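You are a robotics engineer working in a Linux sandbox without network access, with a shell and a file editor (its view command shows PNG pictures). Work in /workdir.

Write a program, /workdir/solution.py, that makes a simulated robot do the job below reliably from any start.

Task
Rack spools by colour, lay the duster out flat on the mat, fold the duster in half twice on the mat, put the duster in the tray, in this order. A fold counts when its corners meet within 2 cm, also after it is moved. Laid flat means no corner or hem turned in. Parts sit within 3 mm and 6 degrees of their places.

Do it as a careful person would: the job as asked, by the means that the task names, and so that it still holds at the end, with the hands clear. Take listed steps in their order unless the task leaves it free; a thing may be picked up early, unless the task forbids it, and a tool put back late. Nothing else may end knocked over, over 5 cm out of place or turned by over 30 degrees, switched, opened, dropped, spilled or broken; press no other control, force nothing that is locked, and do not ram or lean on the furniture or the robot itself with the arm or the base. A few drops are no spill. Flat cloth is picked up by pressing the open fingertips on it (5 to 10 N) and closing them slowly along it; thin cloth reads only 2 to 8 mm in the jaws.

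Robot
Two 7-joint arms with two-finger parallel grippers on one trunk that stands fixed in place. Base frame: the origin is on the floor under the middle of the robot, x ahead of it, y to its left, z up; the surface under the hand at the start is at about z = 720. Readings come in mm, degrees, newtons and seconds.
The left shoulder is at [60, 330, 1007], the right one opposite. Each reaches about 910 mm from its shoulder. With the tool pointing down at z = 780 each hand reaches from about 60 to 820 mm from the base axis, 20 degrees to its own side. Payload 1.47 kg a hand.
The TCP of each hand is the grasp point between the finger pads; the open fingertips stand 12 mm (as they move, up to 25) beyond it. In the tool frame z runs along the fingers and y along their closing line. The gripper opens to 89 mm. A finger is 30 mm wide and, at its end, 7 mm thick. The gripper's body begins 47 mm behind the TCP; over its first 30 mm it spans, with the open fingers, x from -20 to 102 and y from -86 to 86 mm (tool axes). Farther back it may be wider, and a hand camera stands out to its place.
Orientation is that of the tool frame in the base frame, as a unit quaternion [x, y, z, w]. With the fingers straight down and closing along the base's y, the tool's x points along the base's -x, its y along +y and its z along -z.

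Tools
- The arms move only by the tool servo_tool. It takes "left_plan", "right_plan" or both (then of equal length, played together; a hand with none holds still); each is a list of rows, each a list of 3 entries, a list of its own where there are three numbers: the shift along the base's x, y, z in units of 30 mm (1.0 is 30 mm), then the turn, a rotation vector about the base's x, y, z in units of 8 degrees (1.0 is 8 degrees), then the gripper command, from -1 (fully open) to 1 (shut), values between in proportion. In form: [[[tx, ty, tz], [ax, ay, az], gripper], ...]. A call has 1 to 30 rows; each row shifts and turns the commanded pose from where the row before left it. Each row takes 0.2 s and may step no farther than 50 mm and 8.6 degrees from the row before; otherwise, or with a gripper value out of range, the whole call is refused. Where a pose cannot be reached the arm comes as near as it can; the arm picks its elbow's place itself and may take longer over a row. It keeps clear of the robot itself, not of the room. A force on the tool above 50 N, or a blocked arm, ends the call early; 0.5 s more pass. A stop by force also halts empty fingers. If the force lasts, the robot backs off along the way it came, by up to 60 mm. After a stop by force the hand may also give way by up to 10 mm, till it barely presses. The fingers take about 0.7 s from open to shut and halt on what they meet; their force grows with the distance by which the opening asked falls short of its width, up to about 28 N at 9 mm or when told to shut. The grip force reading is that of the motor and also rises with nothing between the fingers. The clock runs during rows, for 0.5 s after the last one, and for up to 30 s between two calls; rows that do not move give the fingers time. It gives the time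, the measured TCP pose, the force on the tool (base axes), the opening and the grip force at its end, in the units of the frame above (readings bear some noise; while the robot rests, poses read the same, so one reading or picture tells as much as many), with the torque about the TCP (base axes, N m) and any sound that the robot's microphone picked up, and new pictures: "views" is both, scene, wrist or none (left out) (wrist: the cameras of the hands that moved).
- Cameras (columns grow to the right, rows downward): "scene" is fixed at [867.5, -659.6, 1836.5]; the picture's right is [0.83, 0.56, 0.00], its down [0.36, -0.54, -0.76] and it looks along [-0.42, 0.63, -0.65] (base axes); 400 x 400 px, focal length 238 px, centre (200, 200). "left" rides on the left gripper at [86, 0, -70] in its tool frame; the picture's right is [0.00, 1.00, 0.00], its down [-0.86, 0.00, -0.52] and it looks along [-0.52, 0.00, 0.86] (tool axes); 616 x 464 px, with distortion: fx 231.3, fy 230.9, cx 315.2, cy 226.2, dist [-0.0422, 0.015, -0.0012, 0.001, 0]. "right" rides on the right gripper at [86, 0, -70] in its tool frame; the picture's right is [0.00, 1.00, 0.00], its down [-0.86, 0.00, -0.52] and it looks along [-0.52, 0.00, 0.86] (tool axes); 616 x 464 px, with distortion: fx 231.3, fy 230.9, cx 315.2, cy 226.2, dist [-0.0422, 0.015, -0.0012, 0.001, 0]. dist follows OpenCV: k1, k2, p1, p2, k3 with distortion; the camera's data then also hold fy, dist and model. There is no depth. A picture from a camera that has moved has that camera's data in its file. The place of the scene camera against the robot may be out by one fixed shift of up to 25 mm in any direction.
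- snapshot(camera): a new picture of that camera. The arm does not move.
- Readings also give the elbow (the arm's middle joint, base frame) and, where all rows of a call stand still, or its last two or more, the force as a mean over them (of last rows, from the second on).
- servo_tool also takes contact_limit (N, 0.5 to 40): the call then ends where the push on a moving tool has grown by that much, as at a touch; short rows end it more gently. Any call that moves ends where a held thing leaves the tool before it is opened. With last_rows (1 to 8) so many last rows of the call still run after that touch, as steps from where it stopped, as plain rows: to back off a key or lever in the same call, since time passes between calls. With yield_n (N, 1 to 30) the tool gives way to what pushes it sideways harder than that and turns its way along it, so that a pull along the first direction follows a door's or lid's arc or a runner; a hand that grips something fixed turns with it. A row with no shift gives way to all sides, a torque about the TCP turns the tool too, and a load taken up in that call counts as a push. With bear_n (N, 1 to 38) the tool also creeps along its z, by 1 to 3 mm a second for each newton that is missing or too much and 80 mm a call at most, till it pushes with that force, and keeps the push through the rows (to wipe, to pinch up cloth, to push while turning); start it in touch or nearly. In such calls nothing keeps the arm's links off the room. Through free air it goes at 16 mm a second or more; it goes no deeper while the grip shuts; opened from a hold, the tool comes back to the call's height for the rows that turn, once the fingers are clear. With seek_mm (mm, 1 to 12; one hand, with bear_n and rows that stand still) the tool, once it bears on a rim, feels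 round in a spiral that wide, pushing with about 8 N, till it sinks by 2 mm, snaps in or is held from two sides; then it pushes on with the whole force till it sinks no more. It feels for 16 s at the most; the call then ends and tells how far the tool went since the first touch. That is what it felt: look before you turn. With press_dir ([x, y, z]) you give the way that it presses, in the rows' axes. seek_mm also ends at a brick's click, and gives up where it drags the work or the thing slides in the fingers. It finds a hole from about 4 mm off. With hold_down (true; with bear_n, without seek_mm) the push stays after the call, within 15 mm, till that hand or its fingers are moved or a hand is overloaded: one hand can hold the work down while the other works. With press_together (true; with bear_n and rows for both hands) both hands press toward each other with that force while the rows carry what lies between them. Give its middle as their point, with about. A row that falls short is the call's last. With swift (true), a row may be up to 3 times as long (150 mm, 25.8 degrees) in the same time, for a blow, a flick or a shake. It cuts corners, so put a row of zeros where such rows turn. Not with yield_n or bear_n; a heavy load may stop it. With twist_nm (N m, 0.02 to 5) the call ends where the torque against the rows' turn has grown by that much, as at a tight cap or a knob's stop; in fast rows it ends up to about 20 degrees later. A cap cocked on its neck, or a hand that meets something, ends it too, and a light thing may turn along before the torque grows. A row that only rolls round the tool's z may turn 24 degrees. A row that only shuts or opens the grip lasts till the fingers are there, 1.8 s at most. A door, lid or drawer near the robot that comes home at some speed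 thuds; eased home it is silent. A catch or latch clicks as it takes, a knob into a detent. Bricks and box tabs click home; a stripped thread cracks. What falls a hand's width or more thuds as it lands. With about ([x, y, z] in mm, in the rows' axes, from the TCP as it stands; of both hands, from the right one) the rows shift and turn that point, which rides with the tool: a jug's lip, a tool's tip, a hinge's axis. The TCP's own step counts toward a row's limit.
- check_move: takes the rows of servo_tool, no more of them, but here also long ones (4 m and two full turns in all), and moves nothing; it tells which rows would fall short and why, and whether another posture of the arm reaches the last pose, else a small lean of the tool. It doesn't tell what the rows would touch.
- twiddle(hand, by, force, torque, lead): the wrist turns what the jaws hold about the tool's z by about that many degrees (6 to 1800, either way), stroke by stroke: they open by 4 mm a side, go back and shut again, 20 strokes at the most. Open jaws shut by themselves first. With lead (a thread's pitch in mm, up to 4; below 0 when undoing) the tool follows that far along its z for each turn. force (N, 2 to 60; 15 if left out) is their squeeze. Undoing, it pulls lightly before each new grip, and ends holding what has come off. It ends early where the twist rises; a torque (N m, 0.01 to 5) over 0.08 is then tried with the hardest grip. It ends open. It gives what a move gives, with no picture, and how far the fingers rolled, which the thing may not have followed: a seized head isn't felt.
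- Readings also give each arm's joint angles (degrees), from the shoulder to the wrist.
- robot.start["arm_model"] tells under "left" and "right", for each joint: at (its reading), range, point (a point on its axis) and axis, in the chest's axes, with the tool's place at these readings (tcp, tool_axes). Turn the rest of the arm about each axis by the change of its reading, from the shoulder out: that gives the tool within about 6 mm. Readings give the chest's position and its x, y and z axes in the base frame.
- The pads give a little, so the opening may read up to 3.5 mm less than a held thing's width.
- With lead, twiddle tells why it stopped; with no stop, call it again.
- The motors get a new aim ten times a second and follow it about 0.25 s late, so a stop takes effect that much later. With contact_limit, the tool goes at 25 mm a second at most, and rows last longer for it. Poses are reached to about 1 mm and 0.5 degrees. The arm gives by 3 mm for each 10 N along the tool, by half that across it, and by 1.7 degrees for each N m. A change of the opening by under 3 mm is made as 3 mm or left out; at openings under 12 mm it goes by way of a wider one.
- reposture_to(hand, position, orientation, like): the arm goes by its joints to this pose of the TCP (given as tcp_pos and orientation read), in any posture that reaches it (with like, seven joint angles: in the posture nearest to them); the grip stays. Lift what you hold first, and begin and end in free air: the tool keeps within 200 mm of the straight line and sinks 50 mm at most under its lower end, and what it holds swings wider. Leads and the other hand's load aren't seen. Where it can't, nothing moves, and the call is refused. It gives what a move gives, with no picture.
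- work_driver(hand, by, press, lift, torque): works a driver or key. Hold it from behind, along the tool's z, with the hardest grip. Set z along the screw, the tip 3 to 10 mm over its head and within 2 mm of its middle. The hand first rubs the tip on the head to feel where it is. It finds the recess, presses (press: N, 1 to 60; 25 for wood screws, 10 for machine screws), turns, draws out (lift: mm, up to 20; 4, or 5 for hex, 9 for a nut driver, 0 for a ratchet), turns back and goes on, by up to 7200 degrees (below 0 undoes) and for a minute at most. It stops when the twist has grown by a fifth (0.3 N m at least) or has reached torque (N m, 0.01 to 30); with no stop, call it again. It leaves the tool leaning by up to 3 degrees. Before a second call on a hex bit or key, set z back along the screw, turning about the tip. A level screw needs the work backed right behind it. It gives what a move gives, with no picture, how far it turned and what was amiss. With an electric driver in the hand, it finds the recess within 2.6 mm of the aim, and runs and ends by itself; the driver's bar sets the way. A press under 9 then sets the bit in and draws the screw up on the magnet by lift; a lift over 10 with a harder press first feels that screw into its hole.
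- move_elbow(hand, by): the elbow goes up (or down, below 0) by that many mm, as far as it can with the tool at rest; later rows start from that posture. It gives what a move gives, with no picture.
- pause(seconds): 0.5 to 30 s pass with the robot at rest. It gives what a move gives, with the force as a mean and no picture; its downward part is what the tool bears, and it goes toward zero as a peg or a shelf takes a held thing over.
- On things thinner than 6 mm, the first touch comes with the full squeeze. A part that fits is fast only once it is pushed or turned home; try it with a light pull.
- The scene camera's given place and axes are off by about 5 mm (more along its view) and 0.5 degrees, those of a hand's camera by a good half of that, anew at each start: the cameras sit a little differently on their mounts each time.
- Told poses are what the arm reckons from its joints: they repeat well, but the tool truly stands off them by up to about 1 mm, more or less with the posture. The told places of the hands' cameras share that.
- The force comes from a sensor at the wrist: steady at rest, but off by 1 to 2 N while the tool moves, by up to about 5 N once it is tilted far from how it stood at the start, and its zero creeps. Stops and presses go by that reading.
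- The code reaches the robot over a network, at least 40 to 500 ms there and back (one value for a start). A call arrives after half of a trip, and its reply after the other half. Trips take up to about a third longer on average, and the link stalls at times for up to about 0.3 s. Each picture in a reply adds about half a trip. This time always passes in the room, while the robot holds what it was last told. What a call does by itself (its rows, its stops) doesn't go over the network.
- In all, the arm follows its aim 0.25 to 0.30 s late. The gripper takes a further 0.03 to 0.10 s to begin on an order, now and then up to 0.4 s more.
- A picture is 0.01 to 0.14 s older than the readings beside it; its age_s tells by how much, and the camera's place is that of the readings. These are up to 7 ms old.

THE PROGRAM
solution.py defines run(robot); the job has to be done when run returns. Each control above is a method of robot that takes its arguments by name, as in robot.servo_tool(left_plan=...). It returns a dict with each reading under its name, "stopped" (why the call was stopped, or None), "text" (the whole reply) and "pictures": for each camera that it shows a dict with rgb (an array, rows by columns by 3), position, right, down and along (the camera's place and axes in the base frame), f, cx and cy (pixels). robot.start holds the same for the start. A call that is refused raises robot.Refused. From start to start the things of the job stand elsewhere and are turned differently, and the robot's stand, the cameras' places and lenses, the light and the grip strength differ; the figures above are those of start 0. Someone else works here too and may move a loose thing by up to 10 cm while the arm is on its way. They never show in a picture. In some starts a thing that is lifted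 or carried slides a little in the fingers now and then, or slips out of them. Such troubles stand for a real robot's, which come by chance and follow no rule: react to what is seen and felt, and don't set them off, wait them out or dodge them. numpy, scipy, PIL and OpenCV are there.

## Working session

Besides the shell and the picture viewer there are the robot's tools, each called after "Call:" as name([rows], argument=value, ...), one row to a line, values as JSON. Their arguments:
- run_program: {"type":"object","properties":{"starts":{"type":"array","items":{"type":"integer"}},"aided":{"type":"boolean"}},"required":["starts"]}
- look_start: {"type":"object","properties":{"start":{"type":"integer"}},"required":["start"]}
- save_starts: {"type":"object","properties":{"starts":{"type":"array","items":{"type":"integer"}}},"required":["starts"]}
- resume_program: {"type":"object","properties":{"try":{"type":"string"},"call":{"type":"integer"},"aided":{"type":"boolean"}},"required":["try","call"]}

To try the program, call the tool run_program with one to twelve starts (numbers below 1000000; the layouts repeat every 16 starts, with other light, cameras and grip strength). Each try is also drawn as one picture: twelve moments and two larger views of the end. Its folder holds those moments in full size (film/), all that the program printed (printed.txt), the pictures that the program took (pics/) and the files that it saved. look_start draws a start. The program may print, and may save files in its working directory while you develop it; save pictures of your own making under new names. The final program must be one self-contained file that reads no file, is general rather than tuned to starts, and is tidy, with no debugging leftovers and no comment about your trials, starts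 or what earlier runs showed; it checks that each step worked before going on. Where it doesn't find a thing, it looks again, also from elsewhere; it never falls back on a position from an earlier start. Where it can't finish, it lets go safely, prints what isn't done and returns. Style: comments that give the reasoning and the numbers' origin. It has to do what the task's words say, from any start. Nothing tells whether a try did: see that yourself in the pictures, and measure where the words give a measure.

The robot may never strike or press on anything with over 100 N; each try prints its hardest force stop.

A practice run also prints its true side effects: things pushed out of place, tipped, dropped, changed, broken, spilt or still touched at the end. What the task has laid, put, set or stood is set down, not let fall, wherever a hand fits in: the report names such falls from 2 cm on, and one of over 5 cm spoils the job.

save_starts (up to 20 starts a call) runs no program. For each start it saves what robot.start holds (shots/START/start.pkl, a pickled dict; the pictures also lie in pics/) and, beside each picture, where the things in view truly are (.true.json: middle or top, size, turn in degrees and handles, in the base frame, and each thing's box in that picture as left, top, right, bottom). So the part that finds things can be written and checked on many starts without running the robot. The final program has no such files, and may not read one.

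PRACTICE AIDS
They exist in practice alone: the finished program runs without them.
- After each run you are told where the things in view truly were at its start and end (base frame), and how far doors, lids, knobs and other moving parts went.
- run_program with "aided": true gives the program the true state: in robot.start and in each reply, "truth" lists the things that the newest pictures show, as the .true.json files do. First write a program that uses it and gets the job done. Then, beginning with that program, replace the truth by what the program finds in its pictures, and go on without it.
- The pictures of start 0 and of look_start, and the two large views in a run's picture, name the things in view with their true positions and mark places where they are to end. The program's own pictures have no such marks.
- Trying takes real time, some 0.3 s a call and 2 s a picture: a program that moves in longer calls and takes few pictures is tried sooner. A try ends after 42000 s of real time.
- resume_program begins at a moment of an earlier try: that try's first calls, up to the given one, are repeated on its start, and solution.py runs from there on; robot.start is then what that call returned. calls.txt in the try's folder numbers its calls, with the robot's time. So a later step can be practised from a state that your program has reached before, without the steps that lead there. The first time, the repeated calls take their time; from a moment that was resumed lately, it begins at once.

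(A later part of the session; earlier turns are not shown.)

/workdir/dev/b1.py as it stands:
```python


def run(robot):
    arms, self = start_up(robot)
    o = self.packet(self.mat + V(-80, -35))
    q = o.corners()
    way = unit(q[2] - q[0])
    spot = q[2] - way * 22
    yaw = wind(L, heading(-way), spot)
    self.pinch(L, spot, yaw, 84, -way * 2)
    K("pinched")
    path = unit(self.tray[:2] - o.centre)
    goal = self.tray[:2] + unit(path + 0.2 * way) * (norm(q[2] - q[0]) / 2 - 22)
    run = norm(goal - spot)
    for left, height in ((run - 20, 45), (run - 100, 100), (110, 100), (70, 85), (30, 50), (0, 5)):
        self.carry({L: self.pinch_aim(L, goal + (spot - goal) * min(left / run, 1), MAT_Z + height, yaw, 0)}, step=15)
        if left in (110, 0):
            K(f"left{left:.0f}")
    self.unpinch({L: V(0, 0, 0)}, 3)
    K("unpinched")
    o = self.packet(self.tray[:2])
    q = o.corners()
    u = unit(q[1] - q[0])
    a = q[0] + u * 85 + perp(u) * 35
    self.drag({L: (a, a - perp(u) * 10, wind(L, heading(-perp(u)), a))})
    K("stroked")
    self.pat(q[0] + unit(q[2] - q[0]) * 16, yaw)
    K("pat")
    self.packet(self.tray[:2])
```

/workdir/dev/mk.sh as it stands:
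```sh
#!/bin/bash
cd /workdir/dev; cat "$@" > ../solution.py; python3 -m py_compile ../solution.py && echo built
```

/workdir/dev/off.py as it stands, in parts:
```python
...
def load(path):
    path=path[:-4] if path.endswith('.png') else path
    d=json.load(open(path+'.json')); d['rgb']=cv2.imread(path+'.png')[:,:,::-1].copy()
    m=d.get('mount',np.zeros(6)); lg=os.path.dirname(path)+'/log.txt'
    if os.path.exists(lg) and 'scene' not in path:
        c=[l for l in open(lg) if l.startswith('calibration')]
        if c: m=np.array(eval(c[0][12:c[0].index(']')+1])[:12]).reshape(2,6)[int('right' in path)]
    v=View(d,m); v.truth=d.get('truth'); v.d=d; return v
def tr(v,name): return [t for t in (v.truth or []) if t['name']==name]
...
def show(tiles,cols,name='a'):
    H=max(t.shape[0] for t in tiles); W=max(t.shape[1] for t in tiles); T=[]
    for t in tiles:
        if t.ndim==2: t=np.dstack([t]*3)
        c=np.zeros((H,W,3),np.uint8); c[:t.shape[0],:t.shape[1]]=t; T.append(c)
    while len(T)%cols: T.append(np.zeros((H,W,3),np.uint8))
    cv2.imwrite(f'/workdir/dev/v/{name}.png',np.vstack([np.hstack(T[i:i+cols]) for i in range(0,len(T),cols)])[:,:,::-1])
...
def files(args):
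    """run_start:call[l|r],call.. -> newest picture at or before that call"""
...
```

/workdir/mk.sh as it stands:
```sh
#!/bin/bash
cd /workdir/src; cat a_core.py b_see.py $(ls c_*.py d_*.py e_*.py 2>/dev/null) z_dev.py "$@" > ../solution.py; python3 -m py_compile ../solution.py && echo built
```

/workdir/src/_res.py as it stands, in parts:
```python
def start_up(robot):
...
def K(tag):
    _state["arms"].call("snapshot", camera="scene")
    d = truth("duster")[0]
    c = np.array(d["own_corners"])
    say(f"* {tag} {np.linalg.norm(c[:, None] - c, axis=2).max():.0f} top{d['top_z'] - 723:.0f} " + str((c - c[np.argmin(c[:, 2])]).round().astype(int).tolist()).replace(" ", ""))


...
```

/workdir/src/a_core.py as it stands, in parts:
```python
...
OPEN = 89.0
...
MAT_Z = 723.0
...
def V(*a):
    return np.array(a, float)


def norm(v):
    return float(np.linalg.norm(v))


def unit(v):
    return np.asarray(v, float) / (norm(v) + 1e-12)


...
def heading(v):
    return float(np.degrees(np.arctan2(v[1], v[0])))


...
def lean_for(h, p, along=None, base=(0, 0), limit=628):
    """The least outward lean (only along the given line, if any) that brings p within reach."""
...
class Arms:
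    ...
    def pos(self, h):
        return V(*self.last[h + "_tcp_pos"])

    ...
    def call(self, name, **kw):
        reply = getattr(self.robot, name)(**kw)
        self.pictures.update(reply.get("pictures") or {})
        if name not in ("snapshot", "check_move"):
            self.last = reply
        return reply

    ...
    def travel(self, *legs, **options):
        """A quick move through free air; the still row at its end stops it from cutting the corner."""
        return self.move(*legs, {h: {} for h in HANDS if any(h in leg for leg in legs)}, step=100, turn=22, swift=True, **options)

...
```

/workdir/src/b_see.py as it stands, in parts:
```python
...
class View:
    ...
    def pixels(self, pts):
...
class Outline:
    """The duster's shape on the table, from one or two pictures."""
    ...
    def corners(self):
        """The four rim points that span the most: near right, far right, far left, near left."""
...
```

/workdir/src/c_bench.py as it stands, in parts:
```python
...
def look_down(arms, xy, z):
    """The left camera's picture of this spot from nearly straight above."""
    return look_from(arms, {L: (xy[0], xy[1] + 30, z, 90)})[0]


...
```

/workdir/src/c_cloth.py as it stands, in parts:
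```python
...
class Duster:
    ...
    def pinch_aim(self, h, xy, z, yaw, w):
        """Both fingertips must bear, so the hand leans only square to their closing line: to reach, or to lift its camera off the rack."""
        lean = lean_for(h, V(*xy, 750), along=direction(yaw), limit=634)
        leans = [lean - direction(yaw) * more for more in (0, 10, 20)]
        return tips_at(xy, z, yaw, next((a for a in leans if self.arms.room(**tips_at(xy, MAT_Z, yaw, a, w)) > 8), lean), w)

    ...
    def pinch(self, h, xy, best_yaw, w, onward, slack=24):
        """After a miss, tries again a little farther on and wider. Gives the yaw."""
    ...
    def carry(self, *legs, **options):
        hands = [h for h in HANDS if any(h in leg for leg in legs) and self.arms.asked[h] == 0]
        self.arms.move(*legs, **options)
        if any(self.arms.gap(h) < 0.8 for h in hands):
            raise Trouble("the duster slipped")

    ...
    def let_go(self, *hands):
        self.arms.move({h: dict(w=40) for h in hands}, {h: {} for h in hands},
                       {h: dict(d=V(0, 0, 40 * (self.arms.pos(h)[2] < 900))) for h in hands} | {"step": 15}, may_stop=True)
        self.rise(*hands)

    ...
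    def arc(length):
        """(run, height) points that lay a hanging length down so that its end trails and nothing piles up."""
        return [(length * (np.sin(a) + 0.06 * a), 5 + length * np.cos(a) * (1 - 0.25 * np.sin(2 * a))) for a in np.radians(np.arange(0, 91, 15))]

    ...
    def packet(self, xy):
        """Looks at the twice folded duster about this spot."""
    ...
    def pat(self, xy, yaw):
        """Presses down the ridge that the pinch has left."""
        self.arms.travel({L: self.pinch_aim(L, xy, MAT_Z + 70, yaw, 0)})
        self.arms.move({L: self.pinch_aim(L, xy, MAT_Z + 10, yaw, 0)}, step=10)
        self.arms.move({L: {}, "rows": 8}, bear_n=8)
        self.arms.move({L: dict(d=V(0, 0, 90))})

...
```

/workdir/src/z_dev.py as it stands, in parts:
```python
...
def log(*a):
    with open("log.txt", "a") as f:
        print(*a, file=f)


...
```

```bash
cd /workdir && cat dev/x/b1.py; cat dev/wc.py; cat dev/off.py; sed -n 92,104p runs/099_start75/calls.txt | cut -c1-200; grep -n "packet\|pinch w84" runs/099_start7[04589]/log.txt | cut -c1-220
```

```text
def bend_back(self, h, tip, inward, lean=72, length=110):
    arms = self.arms
    side = V(0, -SIDE[h])
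    turn = wrap(heading(side) - heading(inward))
    yaw = 180 * SIDE[h] - turn
    def at(run, height, part, w=0):
        xy = tip + inward * run
        base = direction(heading(inward) + turn * part) * lean * part
        base = lean_for(h, V(*xy, MAT_Z + height + 26), along=direction(yaw + turn * part), base=base, limit=634)
        aim = tips_at(xy, MAT_Z + height, yaw + turn * part, base, w)
        return {h: aim}
    arms.travel(at(0, 85, 0, 36))
    arms.move(at(0, 25, 0, 36))
    arms.move(at(0, 3.5, 0, 36), {h: {}, "rows": 2}, step=8, views="wrist")
    arms.move(at(0, 3.5, 0, 0) | {"rows": 4}, {h: {}, "rows": 3}, views="wrist")
    say("clamped", [h])
    path = [at(length * 1.1 * (1 - np.cos(a)), 3.5 + 0.95 * length * np.sin(a), a / (np.pi / 2)) for a in np.radians(np.arange(15, 91, 15))]
    arms.move(*path, {h: {}, "rows": 3}, step=15, turn=6, views="both", may_stop=True)
    say("peeled", [h])
    arms.move(*path[-2::-1], at(-4, 14, 0), step=15, turn=6, may_stop=True)
    say("back", [h])
    arms.move({h: dict(w=30)}, {h: {}}, {h: dict(d=V(0, 0, 90))}, may_stop=True)


def state(cloth, tag):
    o = cloth.survey(tag)
    (q, gaps, dent), tips = o.frame(), o.tips()
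    lifts = V(*map(o.lift, tips))
    sides = np.linalg.norm(q - np.roll(q, -1, 0), axis=1)
    say(f"sides {sides.round()} dent {dent:.0f} gaps {gaps.round()} lifts {lifts.round()} angles {[round(o.wedge(t, 16)[1]) for t in tips]} off 0 fault 0")
    say("pair " + tag)
    return o, q, tips, lifts


def run(robot):
    arms, cloth = start_up(robot)
    o, q, tips, lifts = state(cloth, "before")
    for i in np.argsort(-lifts):
        if 5 < lifts[i] < 25:
            h = R if i < 2 else L
            inward = unit(unit(q[(i + 1) % 4] - q[i]) + unit(q[i - 1] - q[i]))
            cloth.park(OTHER[h])
            try:
                bend_back(cloth, h, tips[i] + inward * 1, inward)
            except Trouble as t:
                say("TROUBLE " + str(t), HANDS)
                cloth.put_aside()
            o, q, tips, _ = state(cloth, f"bent{i}")
exec(open('/workdir/dev/off.py').read())
# wc.py cols files : raw wrist picture round the fingertips, with true corners
cols=int(sys.argv[1]); T=[]
for f in files(sys.argv[2:]):
    v=load(f); im=v.rgb.copy(); d=tr(v,'duster')
    im=cv2.resize(im[190:310,255:385],None,fx=2.5,fy=2.5,interpolation=cv2.INTER_CUBIC)
    if d:
        for i,c in enumerate(d[0]['own_corners']):
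            p=(v.pixels(c)-(255,190))*2.5
            if abs(p).max()<2000: cv2.circle(im,tuple(int(x) for x in p),3,(255,0,0),1)
    cv2.putText(im,os.path.dirname(f).split('start')[-1]+' '+os.path.basename(f)[1:4],(3,15),0,.5,(255,255,255),1)
    T.append(im)
show(T,cols)
import json,pickle,glob,os,sys
for f in ['a_core.py','b_see.py']+sorted(os.path.basename(x) for x in glob.glob('/workdir/src/[cde]_*.py')): exec(open('/workdir/src/'+f).read())
def say(*a,**k): pass
def log(*a): pass
def say_cloth(*a,**k): pass
def load(path):
    path=path[:-4] if path.endswith('.png') else path
    d=json.load(open(path+'.json')); d['rgb']=cv2.imread(path+'.png')[:,:,::-1].copy()
    m=d.get('mount',np.zeros(6)); lg=os.path.dirname(path)+'/log.txt'
    if os.path.exists(lg) and 'scene' not in path:
        c=[l for l in open(lg) if l.startswith('calibration')]
        if c: m=np.array(eval(c[0][12:c[0].index(']')+1])[:12]).reshape(2,6)[int('right' in path)]
    v=View(d,m); v.truth=d.get('truth'); v.d=d; return v
def tr(v,name): return [t for t in (v.truth or []) if t['name']==name]
MATS=[(600,25),(550,-25),(650,-75),(500,-25),(500,25),(600,75),(550,225),(500,25),(600,25),(600,-25),(600,-125),(550,25),(600,-25),(550,75),(600,-75),(500,-25)]
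def mat_of(run): return V(*MATS[int(run.rstrip('/').split('start')[-1].split('/')[0])%16])
def show(tiles,cols,name='a'):
    H=max(t.shape[0] for t in tiles); W=max(t.shape[1] for t in tiles); T=[]
    for t in tiles:
        if t.ndim==2: t=np.dstack([t]*3)
        c=np.zeros((H,W,3),np.uint8); c[:t.shape[0],:t.shape[1]]=t; T.append(c)
    while len(T)%cols: T.append(np.zeros((H,W,3),np.uint8))
    cv2.imwrite(f'/workdir/dev/v/{name}.png',np.vstack([np.hstack(T[i:i+cols]) for i in range(0,len(T),cols)])[:,:,::-1])
def mark(im,pl,p,col=(255,0,0),txt=None,r=3):
    c=tuple(int(round(x)) for x in pl.cell(p)); cv2.circle(im,c,r,col,1)
    if txt is not None: cv2.putText(im,str(txt),(c[0]+4,c[1]-3),0,.4,col,1)
def files(args):
    """run_start:call[l|r],call.. -> newest picture at or before that call"""
    out=[]
    for a in args:
        if ':' not in a: out.append(a); continue
        r,cs=a.split(':'); r='/workdir/runs/'+r.replace('s','_start')
        for c in cs.split(','):
            cam={'r':'right','l':'left','s':'scene'}.get(c[-1],'left'); n=int(c.rstrip('lrs'))
            out.append([f for f in sorted(glob.glob(f'{r}/p*_{cam}.png')) if int(os.path.basename(f)[1:4])<=n][-1])
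    return out
92 230.1 s servo_tool
93 233.4 s servo_tool
94 235.5 s servo_tool
95 238.2 s servo_tool
96 240.5 s servo_tool
97 241.5 s servo_tool
98 243.1 s servo_tool
99 245.0 s servo_tool
100 252.8 s servo_tool
101 252.9 s snapshot
102 259.5 s servo_tool
103 260.5 s servo_tool
104 260.5 s snapshot
runs/099_start70/log.txt:45:[112 t=294] packet 1.04 area 20.7 open 0.26 top 743 [[429,111,743],[439,115,723],[425,107,737],[432,115,740]]
runs/099_start70/log.txt:48:[117 t=304] pinch w84 | l [543, 240, 748] y228 l-0,0 F[-2.0, 1.9, 6.0] g4.8
runs/099_start70/log.txt:49:[118 t=304] packet pinched open 0.21 top 764 [[438,121,726],[430,116,724],[429,112,724],[439,120,726]]
runs/099_start70/log.txt:50:[121 t=312] packet carried open 0.17 top 767 [[625,490,728],[625,489,724],[622,477,725],[629,483,726]]
runs/099_start70/log.txt:51:[124 t=316] packet released open 0.2 top 762 [[625,487,727],[624,488,724],[622,475,725],[629,479,726]]
runs/099_start70/log.txt:53:[131 t=329] packet 0.89 area 17.8 open 0.23 top 755 [[626,491,727],[624,494,725],[621,481,725],[629,485,726]]
runs/099_start70/log.txt:58:[142 t=348] packet 0.91 area 18.2 open 0.23 top 755 [[614,480,727],[612,491,724],[608,478,726],[617,479,727]]
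runs/099_start74/log.txt:35:[94 t=283] packet 1.08 area 21.4 open 0.26 top 741 [[479,-240,726],[488,-243,726],[474,-232,725],[477,-229,724]]
runs/099_start74/log.txt:38:[99 t=294] pinch w84 | l [604, -112, 747] y226 l0,0 F[-1.9, 1.8, 6.4] g3.6
runs/099_start74/log.txt:39:[100 t=294] packet pinched open 0.21 top 755 [[493,-242,724],[501,-243,724],[479,-232,726],[478,-228,725]]
runs/099_start74/log.txt:40:[103 t=304] packet carried open 0.23 top 749 [[683,115,728],[692,116,728],[668,120,728],[666,123,727]]
runs/099_start74/log.txt:41:[106 t=308] packet released open 0.25 top 754 [[682,115,728],[690,114,728],[667,118,728],[665,121,728]]
runs/099_start74/log.txt:43:[113 t=325] packet 1.08 area 21.4 open 0.27 top 746 [[681,119,728],[687,115,728],[665,118,728],[664,121,727]]
runs/099_start74/log.txt:48:[124 t=349] packet 1.08 area 21.4 open 0.27 top 745 [[670,107,728],[676,103,728],[653,107,728],[652,109,727]]
runs/099_start74/log.txt:53:[135 t=373] packet 1.06 area 21.1 open 0.26 top 745 [[656,96,728],[662,94,728],[639,97,728],[638,100,727]]
runs/099_start75/log.txt:35:[95 t=238] packet 1.04 area 20.7 open 0.27 top 737 [[421,-77,731],[423,-76,729],[423,-83,726],[428,-76,724]]
runs/099_start75/log.txt:38:[100 t=253] pinch w84 | l [553, 42, 748] y224 l0,0 F[-0.1, 2.2, 7.2] g2.7
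runs/099_start75/log.txt:39:[101 t=253] packet pinched open 0.22 top 757 [[426,-69,726],[427,-71,726],[424,-77,725],[428,-73,724]]
runs/099_start75/log.txt:40:[104 t=260] packet carried open 0.23 top 761 [[628,278,732],[637,268,727],[647,250,725],[651,257,725]]
runs/099_start75/log.txt:41:[107 t=264] packet released open 0.25 top 759 [[627,273,730],[635,265,728],[644,248,725],[648,255,725]]
runs/099_start75/log.txt:43:[114 t=277] packet 1.06 area 21.0 open 0.27 top 750 [[630,274,731],[638,266,729],[647,249,726],[649,256,725]]
runs/099_start75/log.txt:48:[125 t=296] packet 1.05 area 20.9 open 0.27 top 747 [[635,252,731],[643,244,730],[650,241,741],[656,244,725]]
runs/099_start75/log.txt:53:[136 t=314] packet 1.00 area 19.9 open 0.25 top 755 [[634,229,747],[644,228,748],[647,226,755],[660,232,725]]
runs/099_start78/log.txt:39:[102 t=263] packet 1.02 area 20.2 open 0.27 top 741 [[467,-175,729],[470,-176,725],[471,-183,725],[472,-172,724]]
runs/099_start78/log.txt:42:[107 t=274] pinch w84 | l [600, -62, 747] y223 l0,-0 F[-1.8, 2.4, 7.5] g2.9
runs/099_start78/log.txt:43:[108 t=274] packet pinched open 0.2 top 771 [[468,-166,730],[472,-170,729],[472,-176,730],[474,-171,725]]
runs/099_start78/log.txt:44:[111 t=282] packet carried open 0.2 top 761 [[647,204,725],[661,188,725],[666,176,726],[670,179,725]]
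runs/099_start78/log.txt:45:[114 t=285] packet released open 0.23 top 758 [[645,202,725],[659,187,726],[664,175,727],[668,179,725]]
runs/099_start78/log.txt:47:[121 t=298] packet 0.96 area 19.0 open 0.24 top 751 [[645,202,726],[659,188,726],[664,175,727],[668,179,725]]
runs/099_start78/log.txt:52:[132 t=319] packet 0.97 area 19.2 open 0.25 top 748 [[651,168,728],[665,155,725],[670,144,726],[674,147,725]]
runs/099_start78/log.txt:57:[143 t=338] packet 0.91 area 18.1 open 0.24 top 753 [[648,130,744],[662,131,753],[667,132,751],[671,131,749]]
runs/099_start79/log.txt:40:[101 t=279] packet 1.07 area 21.2 open 0.28 top 742 [[371,-128,736],[372,-129,729],[374,-134,724],[379,-120,724]]
runs/099_start79/log.txt:43:[106 t=290] pinch w84 | l [500, -8, 747] y224 l0,-0 F[-0.3, 1.7, 7.8] g3.5
runs/099_start79/log.txt:44:[107 t=290] packet pinched open 0.21 top 760 [[371,-113,730],[373,-121,729],[375,-127,724],[379,-118,724]]
runs/099_start79/log.txt:45:[110 t=298] packet carried open 0.19 top 763 [[539,263,731],[552,246,729],[553,237,725],[557,246,725]]
runs/099_start79/log.txt:46:[113 t=301] packet released open 0.22 top 756 [[539,260,733],[551,246,729],[552,237,725],[556,246,725]]
runs/099_start79/log.txt:48:[120 t=316] packet 0.92 area 18.3 open 0.23 top 756 [[541,260,733],[551,247,729],[552,238,725],[557,247,725]]
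runs/099_start79/log.txt:53:[131 t=335] packet 0.94 area 18.6 open 0.24 top 755 [[533,258,728],[544,244,729],[546,234,725],[550,244,725]]
runs/099_start79/log.txt:58:[142 t=355] packet 0.95 area 18.9 open 0.24 top 754 [[526,248,727],[537,234,729],[539,225,725],[543,234,725]]
runs/099_start79/log.txt:108:[266 t=685] packet 1.07 area 21.3 open 0.27 top 741 [[373,-144,724],[374,-143,728],[371,-147,730],[373,-138,724]]
runs/099_start79/log.txt:111:[271 t=699] pinch w84 | l [492, -16, 747] y227 l0,0 F[-3.2, 2.6, 9.6] g4.0
runs/099_start79/log.txt:112:[272 t=699] packet pinched open 0.22 top 758 [[377,-145,724],[379,-144,726],[374,-147,727],[375,-138,724]]
runs/099_start79/log.txt:113:[275 t=708] packet carried open 0.22 top 761 [[561,231,726],[559,232,727],[557,230,729],[561,234,725]]
runs/099_start79/log.txt:114:[278 t=711] packet released open 0.26 top 746 [[560,230,726],[559,231,728],[557,230,734],[561,232,725]]
runs/099_start79/log.txt:116:[285 t=726] packet 1.06 area 21.1 open 0.26 top 742 [[559,232,726],[558,234,728],[557,234,735],[560,234,725]]
runs/099_start79/log.txt:121:[296 t=745] packet 1.06 area 21.1 open 0.26 top 742 [[560,229,726],[559,230,728],[557,230,732],[561,230,725]]
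```

```bash
cd /workdir && cat > dev/x/c1.py <<'E'


def run(robot):
    arms, cloth = start_up(robot)
    o = Outline([look_down(arms, arms.pos(L)[:2] - V(0, 30), 950)], cloth.mat, MAT_Z + 4)
    K("before")
    q = o.corners()
    way, diagonal = unit(q[2] - q[0]), norm(q[2] - q[0])
    spot = q[2] - way * 22
    p = V(cloth.mat[0] + 130, cloth.mat[1] - 90, 900)
    arms.travel({R: dict(p=p, yaw=-250, lean=lean_for(R, p), w=OPEN)})
    yaw = cloth.pinch(L, spot, heading(-way), 84, -way * 2, 0)
    K("pinched")
    trailing = unit(unit(cloth.tray[:2] - o.centre) + 0.2 * way)
    goal = cloth.tray[:2] + trailing * (diagonal / 2 - 22)
    run = norm(goal - spot)
    for left, height in ((run - 20, 45), (250, 45), (190, 45), (130, 45), (70, 45), (20, 22), (0, 5)):
        cloth.carry({L: cloth.pinch_aim(L, goal + (spot - goal) * min(left / run, 1), MAT_Z + height, yaw, 0)}, step=15, views="wrist")
        arms.call("snapshot", camera="right")
        K(f"left {left:.0f}")
    cloth.let_go(L)
    K("released")
    cloth.pat(goal, yaw)
    cloth.packet(cloth.tray[:2])
E
dev/res2.sh 099 dev/x/c1.py
```

```text
built
```

Call:
resume_program(try="099_start75", call=95, aided=true)

```text
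start 75: the program ran to its end; ended at 281 s after 40 calls; force stops 0; side effects: none; picture: runs/100_start75/film.png
truly, at the start (base frame, mm): spool middle [610.0, -389.0, 746.0], turned -89.0 degrees; spool middle [414.0, -291.0, 746.0], turned -18.0 degrees; spool middle [787.0, -328.0, 746.0], turned 146.0 degrees; spool middle [569.0, -296.0, 746.0], turned -144.0 degrees; spool middle [489.0, -465.0, 746.0], turned -87.0 degrees; spool middle [681.0, -312.0, 746.0], turned 56.0 degrees; duster middle [410.0, 350.0, 736.0], its own corners [[454.0, 450.0, 721.0], [416.0, 365.0, 721.0], [423.0, 323.0, 723.0], [474.0, 393.0, 722.0]], 30% lying open; mat top [550.0, 25.0, 723.0], turned -90.0 degrees; duster tray top [680.0, 350.0, 724.0], turned -90.0 degrees; spool rack middle [555.0, -205.0, 749.0], turned -90.0 degrees
truly, at the end (base frame, mm): spool middle [610.0, -389.0, 746.0], turned -89.0 degrees; spool middle [414.0, -291.0, 746.0], turned -18.0 degrees; spool middle [787.0, -328.0, 746.0], turned 146.0 degrees; spool middle [569.0, -296.0, 746.0], turned -144.0 degrees; spool middle [489.0, -465.0, 746.0], turned -87.0 degrees; spool middle [681.0, -312.0, 746.0], turned 56.0 degrees; duster middle [679.0, 342.0, 729.0], its own corners [[636.0, 264.0, 734.0], [641.0, 259.0, 732.0], [643.0, 250.0, 726.0], [645.0, 252.0, 725.0]], 27% lying open; mat top [550.0, 25.0, 723.0], turned -90.0 degrees; duster tray top [680.0, 350.0, 724.0], turned -90.0 degrees; tray middle [680.0, 350.0, 731.0], turned -90.0 degrees; spool rack middle [555.0, -205.0, 749.0], turned -90.0 degrees; magnifying glass middle [735.0, 672.0, 729.0], turned -70.0 degrees; mug middle [865.0, 642.0, 767.0], turned -50.0 degrees
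```

Call:
resume_program(try="099_start79", call=101, aided=true)

```text
start 79: the program ran to its end; ended at 326 s after 40 calls; force stops 0; side effects: none; picture: runs/101_start79/film.png
truly, at the start (base frame, mm): spool middle [458.0, -488.0, 746.0], turned 79.0 degrees; spool middle [419.0, -404.0, 746.0], turned 165.0 degrees; spool middle [568.0, -450.0, 746.0], turned -171.0 degrees; spool middle [492.0, -329.0, 746.0], turned 93.0 degrees; spool middle [341.0, -398.0, 746.0], turned 22.0 degrees; spool middle [645.0, -333.0, 746.0], turned 13.0 degrees; duster middle [389.0, 299.0, 732.0], its own corners [[390.0, 417.0, 721.0], [367.0, 319.0, 721.0], [354.0, 245.0, 726.0], [460.0, 329.0, 721.0]], 36% lying open; mat top [500.0, -25.0, 723.0], turned -90.0 degrees; duster tray top [630.0, 300.0, 724.0], turned -90.0 degrees; blue shorts middle [504.0, -798.0, 740.0], its own corners (two of the hem, then the upper outer ends) [[566.0, -874.0, 751.0], [466.0, -805.0, 721.0], [569.0, -786.0, 722.0], [542.0, -893.0, 730.0]], the middle of its top edge [614.0, -854.0, 723.0], 25% lying open; tray middle [630.0, 300.0, 731.0], turned -90.0 degrees
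truly, at the end (base frame, mm): spool middle [458.0, -488.0, 746.0], turned 79.0 degrees; spool middle [419.0, -404.0, 746.0], turned 165.0 degrees; spool middle [568.0, -450.0, 746.0], turned -171.0 degrees; spool middle [492.0, -329.0, 746.0], turned 93.0 degrees; spool middle [341.0, -398.0, 746.0], turned 22.0 degrees; spool middle [645.0, -333.0, 746.0], turned 13.0 degrees; duster middle [622.0, 303.0, 727.0], its own corners [[566.0, 234.0, 738.0], [567.0, 222.0, 732.0], [568.0, 219.0, 725.0], [567.0, 229.0, 725.0]], 27% lying open; mat top [500.0, -25.0, 723.0], turned -90.0 degrees; duster tray top [630.0, 300.0, 724.0], turned -90.0 degrees; tray middle [630.0, 300.0, 731.0], turned -90.0 degrees; spool rack middle [505.0, -255.0, 749.0], turned -90.0 degrees; magnifying glass middle [685.0, 622.0, 729.0], turned -70.0 degrees; mug middle [815.0, 592.0, 767.0], turned -50.0 degrees
```

```bash
cd /workdir; grep "\* " runs/100_start75/log.txt runs/101_start79/log.txt | cut -d: -f2-; cat > dev/raw.py <<'E'
exec(open('/workdir/dev/off.py').read())
# raw.py cols scale half files : raw picture round the duster's true middle
cols,sc,half=int(sys.argv[1]),float(sys.argv[2]),int(sys.argv[3]); T=[]
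for f in files(sys.argv[4:]):
    v=load(f); d=tr(v,'duster')
    c=v.pixels(V(*d[0].get('centre',d[0].get('middle')))) if d else V(308,200)
    x,y=int(np.clip(c[0],half*1.3,v.rgb.shape[1]-half*1.3)),int(np.clip(c[1],half,v.rgb.shape[0]-half))
    im=cv2.resize(v.rgb[y-half:y+half,x-int(half*1.3):x+int(half*1.3)],None,fx=sc,fy=sc,interpolation=cv2.INTER_CUBIC)
    cv2.putText(im,os.path.dirname(f).split('/')[-1].replace('_start','s')+' '+os.path.basename(f)[1:4],(3,15),0,.5,(255,255,255),1)
    T.append(im)
show(T,cols)
E
python3 dev/raw.py 4 1.3 110 $(ls runs/100_start75/p*_right.png | head -7) $(ls runs/101_start79/p*_right.png | head -5)
```

```text
[4 t=241] * before 10 top14 [[-7,-1,7],[-5,0,5],[-5,-7,2],[0,0,0]]
[11 t=254] * pinched 8 top35 [[-5,3,3],[-3,2,3],[-4,-5,1],[0,0,0]]
[14 t=256] * left 391 8 top79 [[-3,3,2],[-1,2,2],[-1,-5,1],[0,0,0]]
[17 t=258] * left 250 8 top81 [[-3,2,2],[-1,2,2],[0,-5,1],[0,0,0]]
[20 t=260] * left 190 8 top82 [[-3,1,2],[-1,1,2],[1,-6,1],[0,0,0]]
[23 t=262] * left 130 13 top82 [[-5,5,2],[-1,2,2],[1,-6,1],[0,0,0]]
[26 t=264] * left 70 17 top80 [[-7,8,13],[-2,6,7],[0,0,0],[0,8,0]]
[29 t=265] * left 20 12 top59 [[-9,8,3],[-3,4,3],[-2,-1,6],[0,0,0]]
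[32 t=266] * left 0 17 top42 [[-9,11,7],[-4,6,6],[-2,-3,1],[0,0,0]]
[35 t=270] * released 18 top32 [[-10,12,8],[-4,7,6],[-2,-2,1],[0,0,0]]
[4 t=282] * before 16 top19 [[-3,6,12],[-2,5,5],[0,0,0],[5,14,0]]
[11 t=296] * pinched 14 top40 [[1,10,9],[-1,6,5],[0,0,0],[4,13,0]]
[14 t=298] * left 391 15 top75 [[5,11,9],[-2,5,6],[0,0,0],[1,10,0]]
[17 t=302] * left 250 16 top79 [[4,12,9],[-3,5,6],[0,0,0],[0,10,0]]
[20 t=304] * left 190 17 top78 [[5,13,9],[-2,5,6],[0,0,0],[1,11,0]]
[23 t=306] * left 130 16 top79 [[3,13,8],[-3,4,6],[0,0,0],[-1,10,0]]
[26 t=308] * left 70 12 top79 [[-3,3,6],[-3,-1,11],[0,-6,10],[0,0,0]]
[29 t=310] * left 20 18 top56 [[-1,14,11],[-2,3,5],[0,0,0],[0,10,0]]
[32 t=312] * left 0 16 top45 [[0,14,8],[-1,4,5],[0,0,0],[1,10,0]]
[35 t=316] * released 19 top26 [[-2,15,12],[-1,3,7],[0,0,0],[0,9,0]]
```

View /workdir/dev/v/a.png

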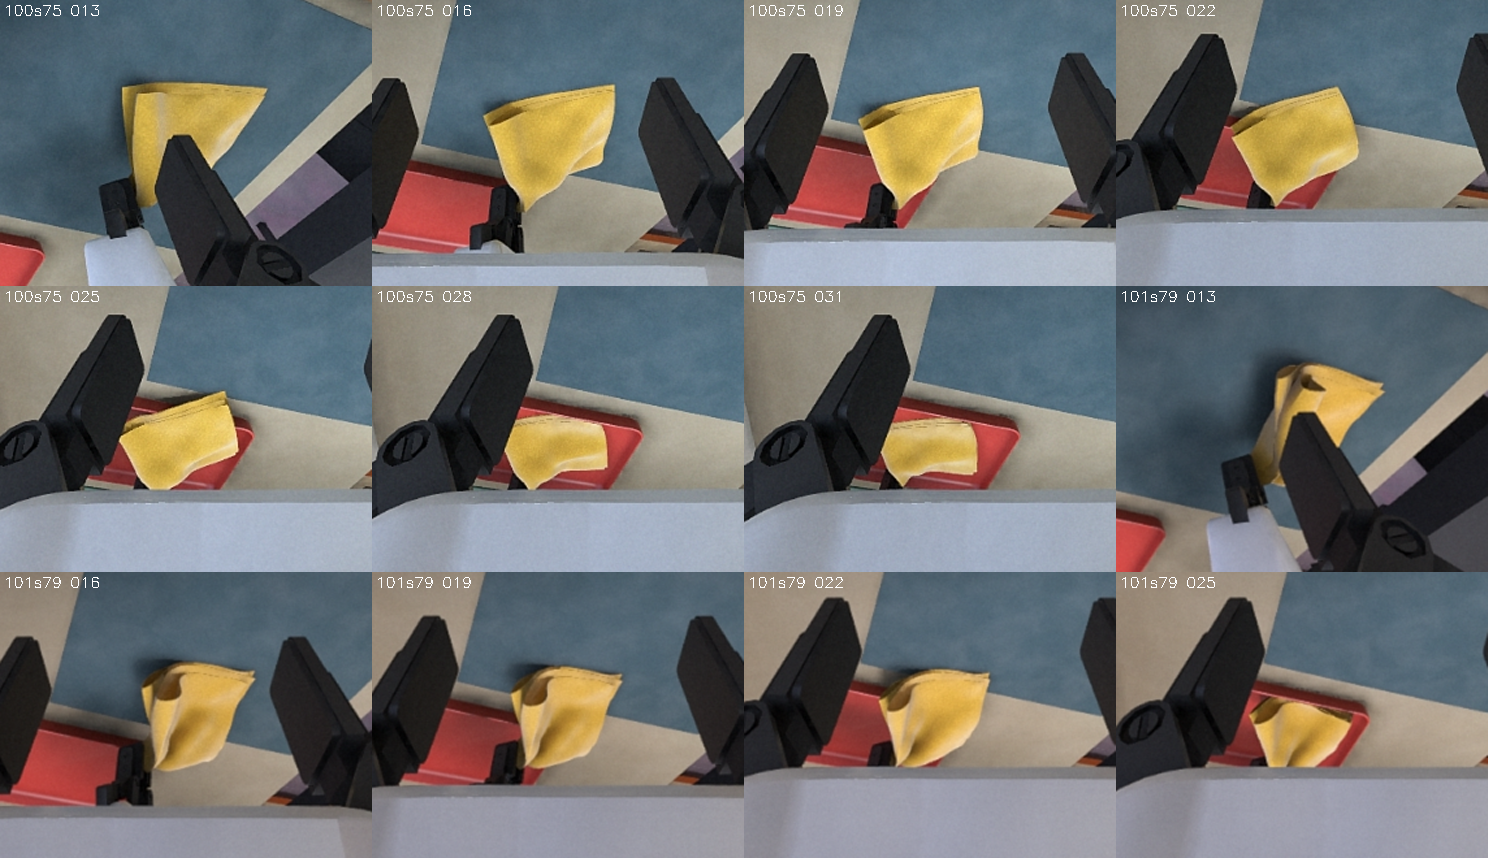

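```bash
cd /workdir && cat > dev/x/c2.py <<'E'


def run(robot):
    arms, cloth = start_up(robot)
    o = Outline([look_down(arms, arms.pos(L)[:2] - V(0, 30), 950)], cloth.mat, MAT_Z + 4)
    K("before " + str(VAR))
    q = o.corners()
    way, diagonal = unit(q[2] - q[0]), norm(q[2] - q[0])
    inset = VAR.get("inset", 22)
    spot = q[2] - way * inset
    yaw = cloth.pinch(L, spot, heading(-way), VAR.get("w", 84), -way * 2, 0)
    K("pinched")
    trailing = unit(unit(cloth.tray[:2] - o.centre) + 0.2 * way)
    goal = cloth.tray[:2] + trailing * (diagonal / 2 - inset)
    run = norm(goal - spot)
    H = VAR["H"]
    turn = VAR.get("turn", 0) * (heading(trailing) - heading(way))
    def at(left, height, part=1):
        return {L: cloth.pinch_aim(L, goal + (spot - goal) * min(left / run, 1), MAT_Z + height, yaw + turn * part, 0)}
    if H < 170:
        legs = [at(run - H / 2, H, 0.4), at(run - 150, H), at(VAR.get("down", H * 1.2 + 15), H), at(H * 0.4, H / 2), at(0, 5)]
        cloth.carry(*legs[:2], step=VAR["step"]); K("up")
        cloth.carry(*legs[2:3], step=VAR["step"]); K("over")
        cloth.carry(*legs[3:], step=VAR["step"])
    else:
        cloth.carry(at(run + 0, 60), at(run, H), step=VAR["step"]); K("up")
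        cloth.carry(at(diagonal - inset - 5, H), {L: {}, "rows": 4}, step=VAR["step"]); K("over")
        n = diagonal - inset - 5
        cloth.carry(*[at(n * 1.094 - r, h) for r, h in cloth.arc(n)], step=VAR["step"])
    K("carried")
    cloth.let_go(L)
    K("released")
    cloth.pat(goal, yaw)
    cloth.packet(cloth.tray[:2])
    K("patted")
E
cat > dev/cv.sh <<'E'
#!/bin/bash
cd /workdir; (echo "VAR = dict($2)"; cat dev/x/$1.py) > /tmp/body.py; dev/res2.sh ${3:-099} /tmp/body.py
E
chmod +x dev/cv.sh; dev/cv.sh c2 "H=100, step=15"
```

```text
built
```

Call:
resume_program(try="099_start75", call=95, aided=true)

```text
start 75: the program ran to its end; ended at 273 s after 25 calls; force stops 0; side effects: none; picture: runs/102_start75/film.png
truly, at the start (base frame, mm): spool middle [610.0, -389.0, 746.0], turned -89.0 degrees; spool middle [414.0, -291.0, 746.0], turned -18.0 degrees; spool middle [787.0, -328.0, 746.0], turned 146.0 degrees; spool middle [569.0, -296.0, 746.0], turned -144.0 degrees; spool middle [489.0, -465.0, 746.0], turned -87.0 degrees; spool middle [681.0, -312.0, 746.0], turned 56.0 degrees; duster middle [410.0, 350.0, 736.0], its own corners [[454.0, 450.0, 721.0], [416.0, 365.0, 721.0], [423.0, 323.0, 723.0], [474.0, 393.0, 722.0]], 30% lying open; mat top [550.0, 25.0, 723.0], turned -90.0 degrees; duster tray top [680.0, 350.0, 724.0], turned -90.0 degrees; spool rack middle [555.0, -205.0, 749.0], turned -90.0 degrees
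truly, at the end (base frame, mm): spool middle [610.0, -389.0, 746.0], turned -89.0 degrees; spool middle [414.0, -291.0, 746.0], turned -18.0 degrees; spool middle [787.0, -328.0, 746.0], turned 146.0 degrees; spool middle [569.0, -296.0, 746.0], turned -144.0 degrees; spool middle [489.0, -465.0, 746.0], turned -87.0 degrees; spool middle [681.0, -312.0, 746.0], turned 56.0 degrees; duster middle [683.0, 348.0, 727.0], its own corners [[637.0, 274.0, 735.0], [634.0, 266.0, 732.0], [636.0, 260.0, 725.0], [638.0, 264.0, 725.0]], 27% lying open; mat top [550.0, 25.0, 723.0], turned -90.0 degrees; duster tray top [680.0, 350.0, 724.0], turned -90.0 degrees; tray middle [680.0, 350.0, 731.0], turned -90.0 degrees; spool rack middle [555.0, -205.0, 749.0], turned -90.0 degrees; magnifying glass middle [735.0, 672.0, 729.0], turned -70.0 degrees; mug middle [865.0, 642.0, 767.0], turned -50.0 degrees
```

Call:
resume_program(try="099_start79", call=101, aided=true)

```text
start 79: the program ran to its end; ended at 322 s after 25 calls; force stops 0; side effects: none; picture: runs/103_start79/film.png
truly, at the start (base frame, mm): spool middle [458.0, -488.0, 746.0], turned 79.0 degrees; spool middle [419.0, -404.0, 746.0], turned 165.0 degrees; spool middle [568.0, -450.0, 746.0], turned -171.0 degrees; spool middle [492.0, -329.0, 746.0], turned 93.0 degrees; spool middle [341.0, -398.0, 746.0], turned 22.0 degrees; spool middle [645.0, -333.0, 746.0], turned 13.0 degrees; duster middle [389.0, 299.0, 732.0], its own corners [[390.0, 417.0, 721.0], [367.0, 319.0, 721.0], [354.0, 245.0, 726.0], [460.0, 329.0, 721.0]], 36% lying open; mat top [500.0, -25.0, 723.0], turned -90.0 degrees; duster tray top [630.0, 300.0, 724.0], turned -90.0 degrees; blue shorts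 middle [504.0, -798.0, 740.0], its own corners (two of the hem, then the upper outer ends) [[566.0, -874.0, 751.0], [466.0, -805.0, 721.0], [569.0, -786.0, 722.0], [542.0, -893.0, 730.0]], the middle of its top edge [614.0, -854.0, 723.0], 25% lying open; tray middle [630.0, 300.0, 731.0], turned -90.0 degrees
truly, at the end (base frame, mm): spool middle [458.0, -488.0, 746.0], turned 79.0 degrees; spool middle [419.0, -404.0, 746.0], turned 165.0 degrees; spool middle [568.0, -450.0, 746.0], turned -171.0 degrees; spool middle [492.0, -329.0, 746.0], turned 93.0 degrees; spool middle [341.0, -398.0, 746.0], turned 22.0 degrees; spool middle [645.0, -333.0, 746.0], turned 13.0 degrees; duster middle [621.0, 309.0, 731.0], its own corners [[544.0, 258.0, 732.0], [558.0, 238.0, 732.0], [550.0, 238.0, 725.0], [568.0, 238.0, 725.0]], 25% lying open; mat top [500.0, -25.0, 723.0], turned -90.0 degrees; duster tray top [630.0, 300.0, 724.0], turned -90.0 degrees; tray middle [630.0, 300.0, 731.0], turned -90.0 degrees; spool rack middle [505.0, -255.0, 749.0], turned -90.0 degrees; magnifying glass middle [685.0, 622.0, 729.0], turned -70.0 degrees; mug middle [815.0, 592.0, 767.0], turned -50.0 degrees
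```

```bash
cd /workdir && dev/cv.sh c2 "H=215, step=15"
```

```text
built
```

Call:
resume_program(try="099_start75", call=95, aided=true)

```text
start 75: the program ran to its end; ended at 279 s after 25 calls; force stops 0; side effects: none; picture: runs/104_start75/film.png
truly, at the start (base frame, mm): spool middle [610.0, -389.0, 746.0], turned -89.0 degrees; spool middle [414.0, -291.0, 746.0], turned -18.0 degrees; spool middle [787.0, -328.0, 746.0], turned 146.0 degrees; spool middle [569.0, -296.0, 746.0], turned -144.0 degrees; spool middle [489.0, -465.0, 746.0], turned -87.0 degrees; spool middle [681.0, -312.0, 746.0], turned 56.0 degrees; duster middle [410.0, 350.0, 736.0], its own corners [[454.0, 450.0, 721.0], [416.0, 365.0, 721.0], [423.0, 323.0, 723.0], [474.0, 393.0, 722.0]], 30% lying open; mat top [550.0, 25.0, 723.0], turned -90.0 degrees; duster tray top [680.0, 350.0, 724.0], turned -90.0 degrees; spool rack middle [555.0, -205.0, 749.0], turned -90.0 degrees
truly, at the end (base frame, mm): spool middle [610.0, -389.0, 746.0], turned -89.0 degrees; spool middle [414.0, -291.0, 746.0], turned -18.0 degrees; spool middle [787.0, -328.0, 746.0], turned 146.0 degrees; spool middle [569.0, -296.0, 746.0], turned -144.0 degrees; spool middle [489.0, -465.0, 746.0], turned -87.0 degrees; spool middle [681.0, -312.0, 746.0], turned 56.0 degrees; duster middle [691.0, 357.0, 729.0], its own corners [[655.0, 282.0, 732.0], [646.0, 270.0, 732.0], [645.0, 263.0, 725.0], [645.0, 283.0, 725.0]], 27% lying open; mat top [550.0, 25.0, 723.0], turned -90.0 degrees; duster tray top [680.0, 350.0, 724.0], turned -90.0 degrees; tray middle [680.0, 350.0, 731.0], turned -90.0 degrees; spool rack middle [555.0, -205.0, 749.0], turned -90.0 degrees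; magnifying glass middle [735.0, 672.0, 729.0], turned -70.0 degrees; mug middle [865.0, 642.0, 767.0], turned -50.0 degrees
```

Call:
resume_program(try="099_start79", call=101, aided=true)

```text
start 79: the program ran to its end; ended at 322 s after 25 calls; force stops 0; side effects: none; picture: runs/105_start79/film.png
truly, at the start (base frame, mm): spool middle [458.0, -488.0, 746.0], turned 79.0 degrees; spool middle [419.0, -404.0, 746.0], turned 165.0 degrees; spool middle [568.0, -450.0, 746.0], turned -171.0 degrees; spool middle [492.0, -329.0, 746.0], turned 93.0 degrees; spool middle [341.0, -398.0, 746.0], turned 22.0 degrees; spool middle [645.0, -333.0, 746.0], turned 13.0 degrees; duster middle [389.0, 299.0, 732.0], its own corners [[390.0, 417.0, 721.0], [367.0, 319.0, 721.0], [354.0, 245.0, 726.0], [460.0, 329.0, 721.0]], 36% lying open; mat top [500.0, -25.0, 723.0], turned -90.0 degrees; duster tray top [630.0, 300.0, 724.0], turned -90.0 degrees; blue shorts middle [504.0, -798.0, 740.0], its own corners (two of the hem, then the upper outer ends) [[566.0, -874.0, 751.0], [466.0, -805.0, 721.0], [569.0, -786.0, 722.0], [542.0, -893.0, 730.0]], the middle of its top edge [614.0, -854.0, 723.0], 25% lying open; tray middle [630.0, 300.0, 731.0], turned -90.0 degrees
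truly, at the end (base frame, mm): spool middle [458.0, -488.0, 746.0], turned 79.0 degrees; spool middle [419.0, -404.0, 746.0], turned 165.0 degrees; spool middle [568.0, -450.0, 746.0], turned -171.0 degrees; spool middle [492.0, -329.0, 746.0], turned 93.0 degrees; spool middle [341.0, -398.0, 746.0], turned 22.0 degrees; spool middle [645.0, -333.0, 746.0], turned 13.0 degrees; duster middle [629.0, 316.0, 731.0], its own corners [[568.0, 249.0, 734.0], [577.0, 229.0, 728.0], [580.0, 226.0, 725.0], [591.0, 254.0, 724.0]], 26% lying open; mat top [500.0, -25.0, 723.0], turned -90.0 degrees; duster tray top [630.0, 300.0, 724.0], turned -90.0 degrees; tray middle [630.0, 300.0, 731.0], turned -90.0 degrees; spool rack middle [505.0, -255.0, 749.0], turned -90.0 degrees; magnifying glass middle [685.0, 622.0, 729.0], turned -70.0 degrees; mug middle [815.0, 592.0, 767.0], turned -50.0 degrees
```

```bash
cd /workdir; cat > dev/kk.sh <<'E'
#!/bin/bash
cd /workdir; for r in "$@"; do for d in runs/${r}_start*; do echo -n "$(basename $d | sed 's/_start/s/') "; grep -E "\* |layers|TROUBLE" $d/log.txt | sed 's/^\[[0-9]* t=[0-9]*\] //; s/\* //' | awk '{ if ($0 ~ /^(patted|final)/) printf "%s | ", $0; else { sub(/ \[\[.*\]\]$/,""); printf "%s | ", $0 } }'; echo; done; done
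E
chmod +x dev/kk.sh; dev/kk.sh 102 103 104 105
```

```text
102s75 before {'H': 100, 'step': 15} 10 top14 | pinched 11 top36 | up 14 top130 | over 16 top133 | carried 16 top42 | released 17 top28 | layers [16.  6.] over [1.9 3.5] | patted 17 top18 [[1,14,10],[-2,6,7],[0,0,0],[2,4,0]] | 
103s79 before {'H': 100, 'step': 15} 16 top19 | pinched 14 top42 | up 33 top129 | over 29 top131 | carried 33 top40 | released 33 top33 | layers [23.  0.] over [6.4 5.5] | patted 32 top33 [[-6,20,7],[8,0,7],[0,0,0],[18,0,0]] | 
104s75 before {'H': 215, 'step': 15} 10 top14 | pinched 12 top40 | up 39 top246 | over 39 top249 | carried 23 top48 | released 23 top49 | layers [14. 17.] over [17.7  3.1] | patted 23 top38 [[10,19,7],[1,7,7],[0,0,0],[0,20,0]] | 
105s79 before {'H': 215, 'step': 15} 16 top19 | pinched 12 top35 | up 47 top244 | over 53 top247 | carried 34 top43 | released 33 top43 | layers [0. 2.] over [18.9  6.1] | patted 30 top36 [[-23,-5,10],[-14,-25,4],[-11,-28,1],[0,0,0]] | 
```

```bash
cd /workdir && dev/cv.sh c2 "H=27, step=5"
```

```text
built
```

Call:
resume_program(try="099_start75", call=95, aided=true)

```text
start 75: the program ran to its end; ended at 285 s after 27 calls; force stops 0; side effects: none; picture: runs/106_start75/film.png
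truly, at the start (base frame, mm): spool middle [610.0, -389.0, 746.0], turned -89.0 degrees; spool middle [414.0, -291.0, 746.0], turned -18.0 degrees; spool middle [787.0, -328.0, 746.0], turned 146.0 degrees; spool middle [569.0, -296.0, 746.0], turned -144.0 degrees; spool middle [489.0, -465.0, 746.0], turned -87.0 degrees; spool middle [681.0, -312.0, 746.0], turned 56.0 degrees; duster middle [410.0, 350.0, 736.0], its own corners [[454.0, 450.0, 721.0], [416.0, 365.0, 721.0], [423.0, 323.0, 723.0], [474.0, 393.0, 722.0]], 30% lying open; mat top [550.0, 25.0, 723.0], turned -90.0 degrees; duster tray top [680.0, 350.0, 724.0], turned -90.0 degrees; spool rack middle [555.0, -205.0, 749.0], turned -90.0 degrees
truly, at the end (base frame, mm): spool middle [610.0, -389.0, 746.0], turned -89.0 degrees; spool middle [414.0, -291.0, 746.0], turned -18.0 degrees; spool middle [787.0, -328.0, 746.0], turned 146.0 degrees; spool middle [569.0, -296.0, 746.0], turned -144.0 degrees; spool middle [489.0, -465.0, 746.0], turned -87.0 degrees; spool middle [681.0, -312.0, 746.0], turned 56.0 degrees; duster middle [688.0, 344.0, 728.0], its own corners [[642.0, 268.0, 734.0], [645.0, 263.0, 731.0], [646.0, 255.0, 727.0], [651.0, 254.0, 725.0]], 26% lying open; mat top [550.0, 25.0, 723.0], turned -90.0 degrees; duster tray top [680.0, 350.0, 724.0], turned -90.0 degrees; tray middle [680.0, 350.0, 731.0], turned -90.0 degrees; spool rack middle [555.0, -205.0, 749.0], turned -90.0 degrees; magnifying glass middle [735.0, 672.0, 729.0], turned -70.0 degrees; mug middle [865.0, 642.0, 767.0], turned -50.0 degrees
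```

Call:
resume_program(try="099_start79", call=101, aided=true)

```text
start 79: the program ran to its end; ended at 330 s after 27 calls; force stops 0; side effects: none; picture: runs/107_start79/film.png
truly, at the start (base frame, mm): spool middle [458.0, -488.0, 746.0], turned 79.0 degrees; spool middle [419.0, -404.0, 746.0], turned 165.0 degrees; spool middle [568.0, -450.0, 746.0], turned -171.0 degrees; spool middle [492.0, -329.0, 746.0], turned 93.0 degrees; spool middle [341.0, -398.0, 746.0], turned 22.0 degrees; spool middle [645.0, -333.0, 746.0], turned 13.0 degrees; duster middle [389.0, 299.0, 732.0], its own corners [[390.0, 417.0, 721.0], [367.0, 319.0, 721.0], [354.0, 245.0, 726.0], [460.0, 329.0, 721.0]], 36% lying open; mat top [500.0, -25.0, 723.0], turned -90.0 degrees; duster tray top [630.0, 300.0, 724.0], turned -90.0 degrees; blue shorts middle [504.0, -798.0, 740.0], its own corners (two of the hem, then the upper outer ends) [[566.0, -874.0, 751.0], [466.0, -805.0, 721.0], [569.0, -786.0, 722.0], [542.0, -893.0, 730.0]], the middle of its top edge [614.0, -854.0, 723.0], 25% lying open; tray middle [630.0, 300.0, 731.0], turned -90.0 degrees
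truly, at the end (base frame, mm): spool middle [458.0, -488.0, 746.0], turned 79.0 degrees; spool middle [419.0, -404.0, 746.0], turned 165.0 degrees; spool middle [568.0, -450.0, 746.0], turned -171.0 degrees; spool middle [492.0, -329.0, 746.0], turned 93.0 degrees; spool middle [341.0, -398.0, 746.0], turned 22.0 degrees; spool middle [645.0, -333.0, 746.0], turned 13.0 degrees; duster middle [620.0, 306.0, 727.0], its own corners [[560.0, 242.0, 739.0], [559.0, 231.0, 733.0], [559.0, 226.0, 726.0], [559.0, 232.0, 725.0]], 27% lying open; mat top [500.0, -25.0, 723.0], turned -90.0 degrees; duster tray top [630.0, 300.0, 724.0], turned -90.0 degrees; tray middle [630.0, 300.0, 731.0], turned -90.0 degrees; spool rack middle [505.0, -255.0, 749.0], turned -90.0 degrees; magnifying glass middle [685.0, 622.0, 729.0], turned -70.0 degrees; mug middle [815.0, 592.0, 767.0], turned -50.0 degrees
```

```bash
cd /workdir && dev/cv.sh c2 "H=40, step=10, w=64, inset=14"
```

```text
built
```

Call:
resume_program(try="099_start75", call=95, aided=true)

```text
start 75: the program ran to its end; ended at 275 s after 25 calls; force stops 0; side effects: none; picture: runs/108_start75/film.png
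truly, at the start (base frame, mm): spool middle [610.0, -389.0, 746.0], turned -89.0 degrees; spool middle [414.0, -291.0, 746.0], turned -18.0 degrees; spool middle [787.0, -328.0, 746.0], turned 146.0 degrees; spool middle [569.0, -296.0, 746.0], turned -144.0 degrees; spool middle [489.0, -465.0, 746.0], turned -87.0 degrees; spool middle [681.0, -312.0, 746.0], turned 56.0 degrees; duster middle [410.0, 350.0, 736.0], its own corners [[454.0, 450.0, 721.0], [416.0, 365.0, 721.0], [423.0, 323.0, 723.0], [474.0, 393.0, 722.0]], 30% lying open; mat top [550.0, 25.0, 723.0], turned -90.0 degrees; duster tray top [680.0, 350.0, 724.0], turned -90.0 degrees; spool rack middle [555.0, -205.0, 749.0], turned -90.0 degrees
truly, at the end (base frame, mm): spool middle [610.0, -389.0, 746.0], turned -89.0 degrees; spool middle [414.0, -291.0, 746.0], turned -18.0 degrees; spool middle [787.0, -328.0, 746.0], turned 146.0 degrees; spool middle [569.0, -296.0, 746.0], turned -144.0 degrees; spool middle [489.0, -465.0, 746.0], turned -87.0 degrees; spool middle [681.0, -312.0, 746.0], turned 56.0 degrees; duster middle [674.0, 347.0, 728.0], its own corners [[629.0, 270.0, 735.0], [635.0, 265.0, 733.0], [639.0, 256.0, 728.0], [639.0, 255.0, 725.0]], 26% lying open; mat top [550.0, 25.0, 723.0], turned -90.0 degrees; duster tray top [680.0, 350.0, 724.0], turned -90.0 degrees; tray middle [680.0, 350.0, 731.0], turned -90.0 degrees; spool rack middle [555.0, -205.0, 749.0], turned -90.0 degrees; magnifying glass middle [735.0, 672.0, 729.0], turned -70.0 degrees; mug middle [865.0, 642.0, 767.0], turned -50.0 degrees
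```

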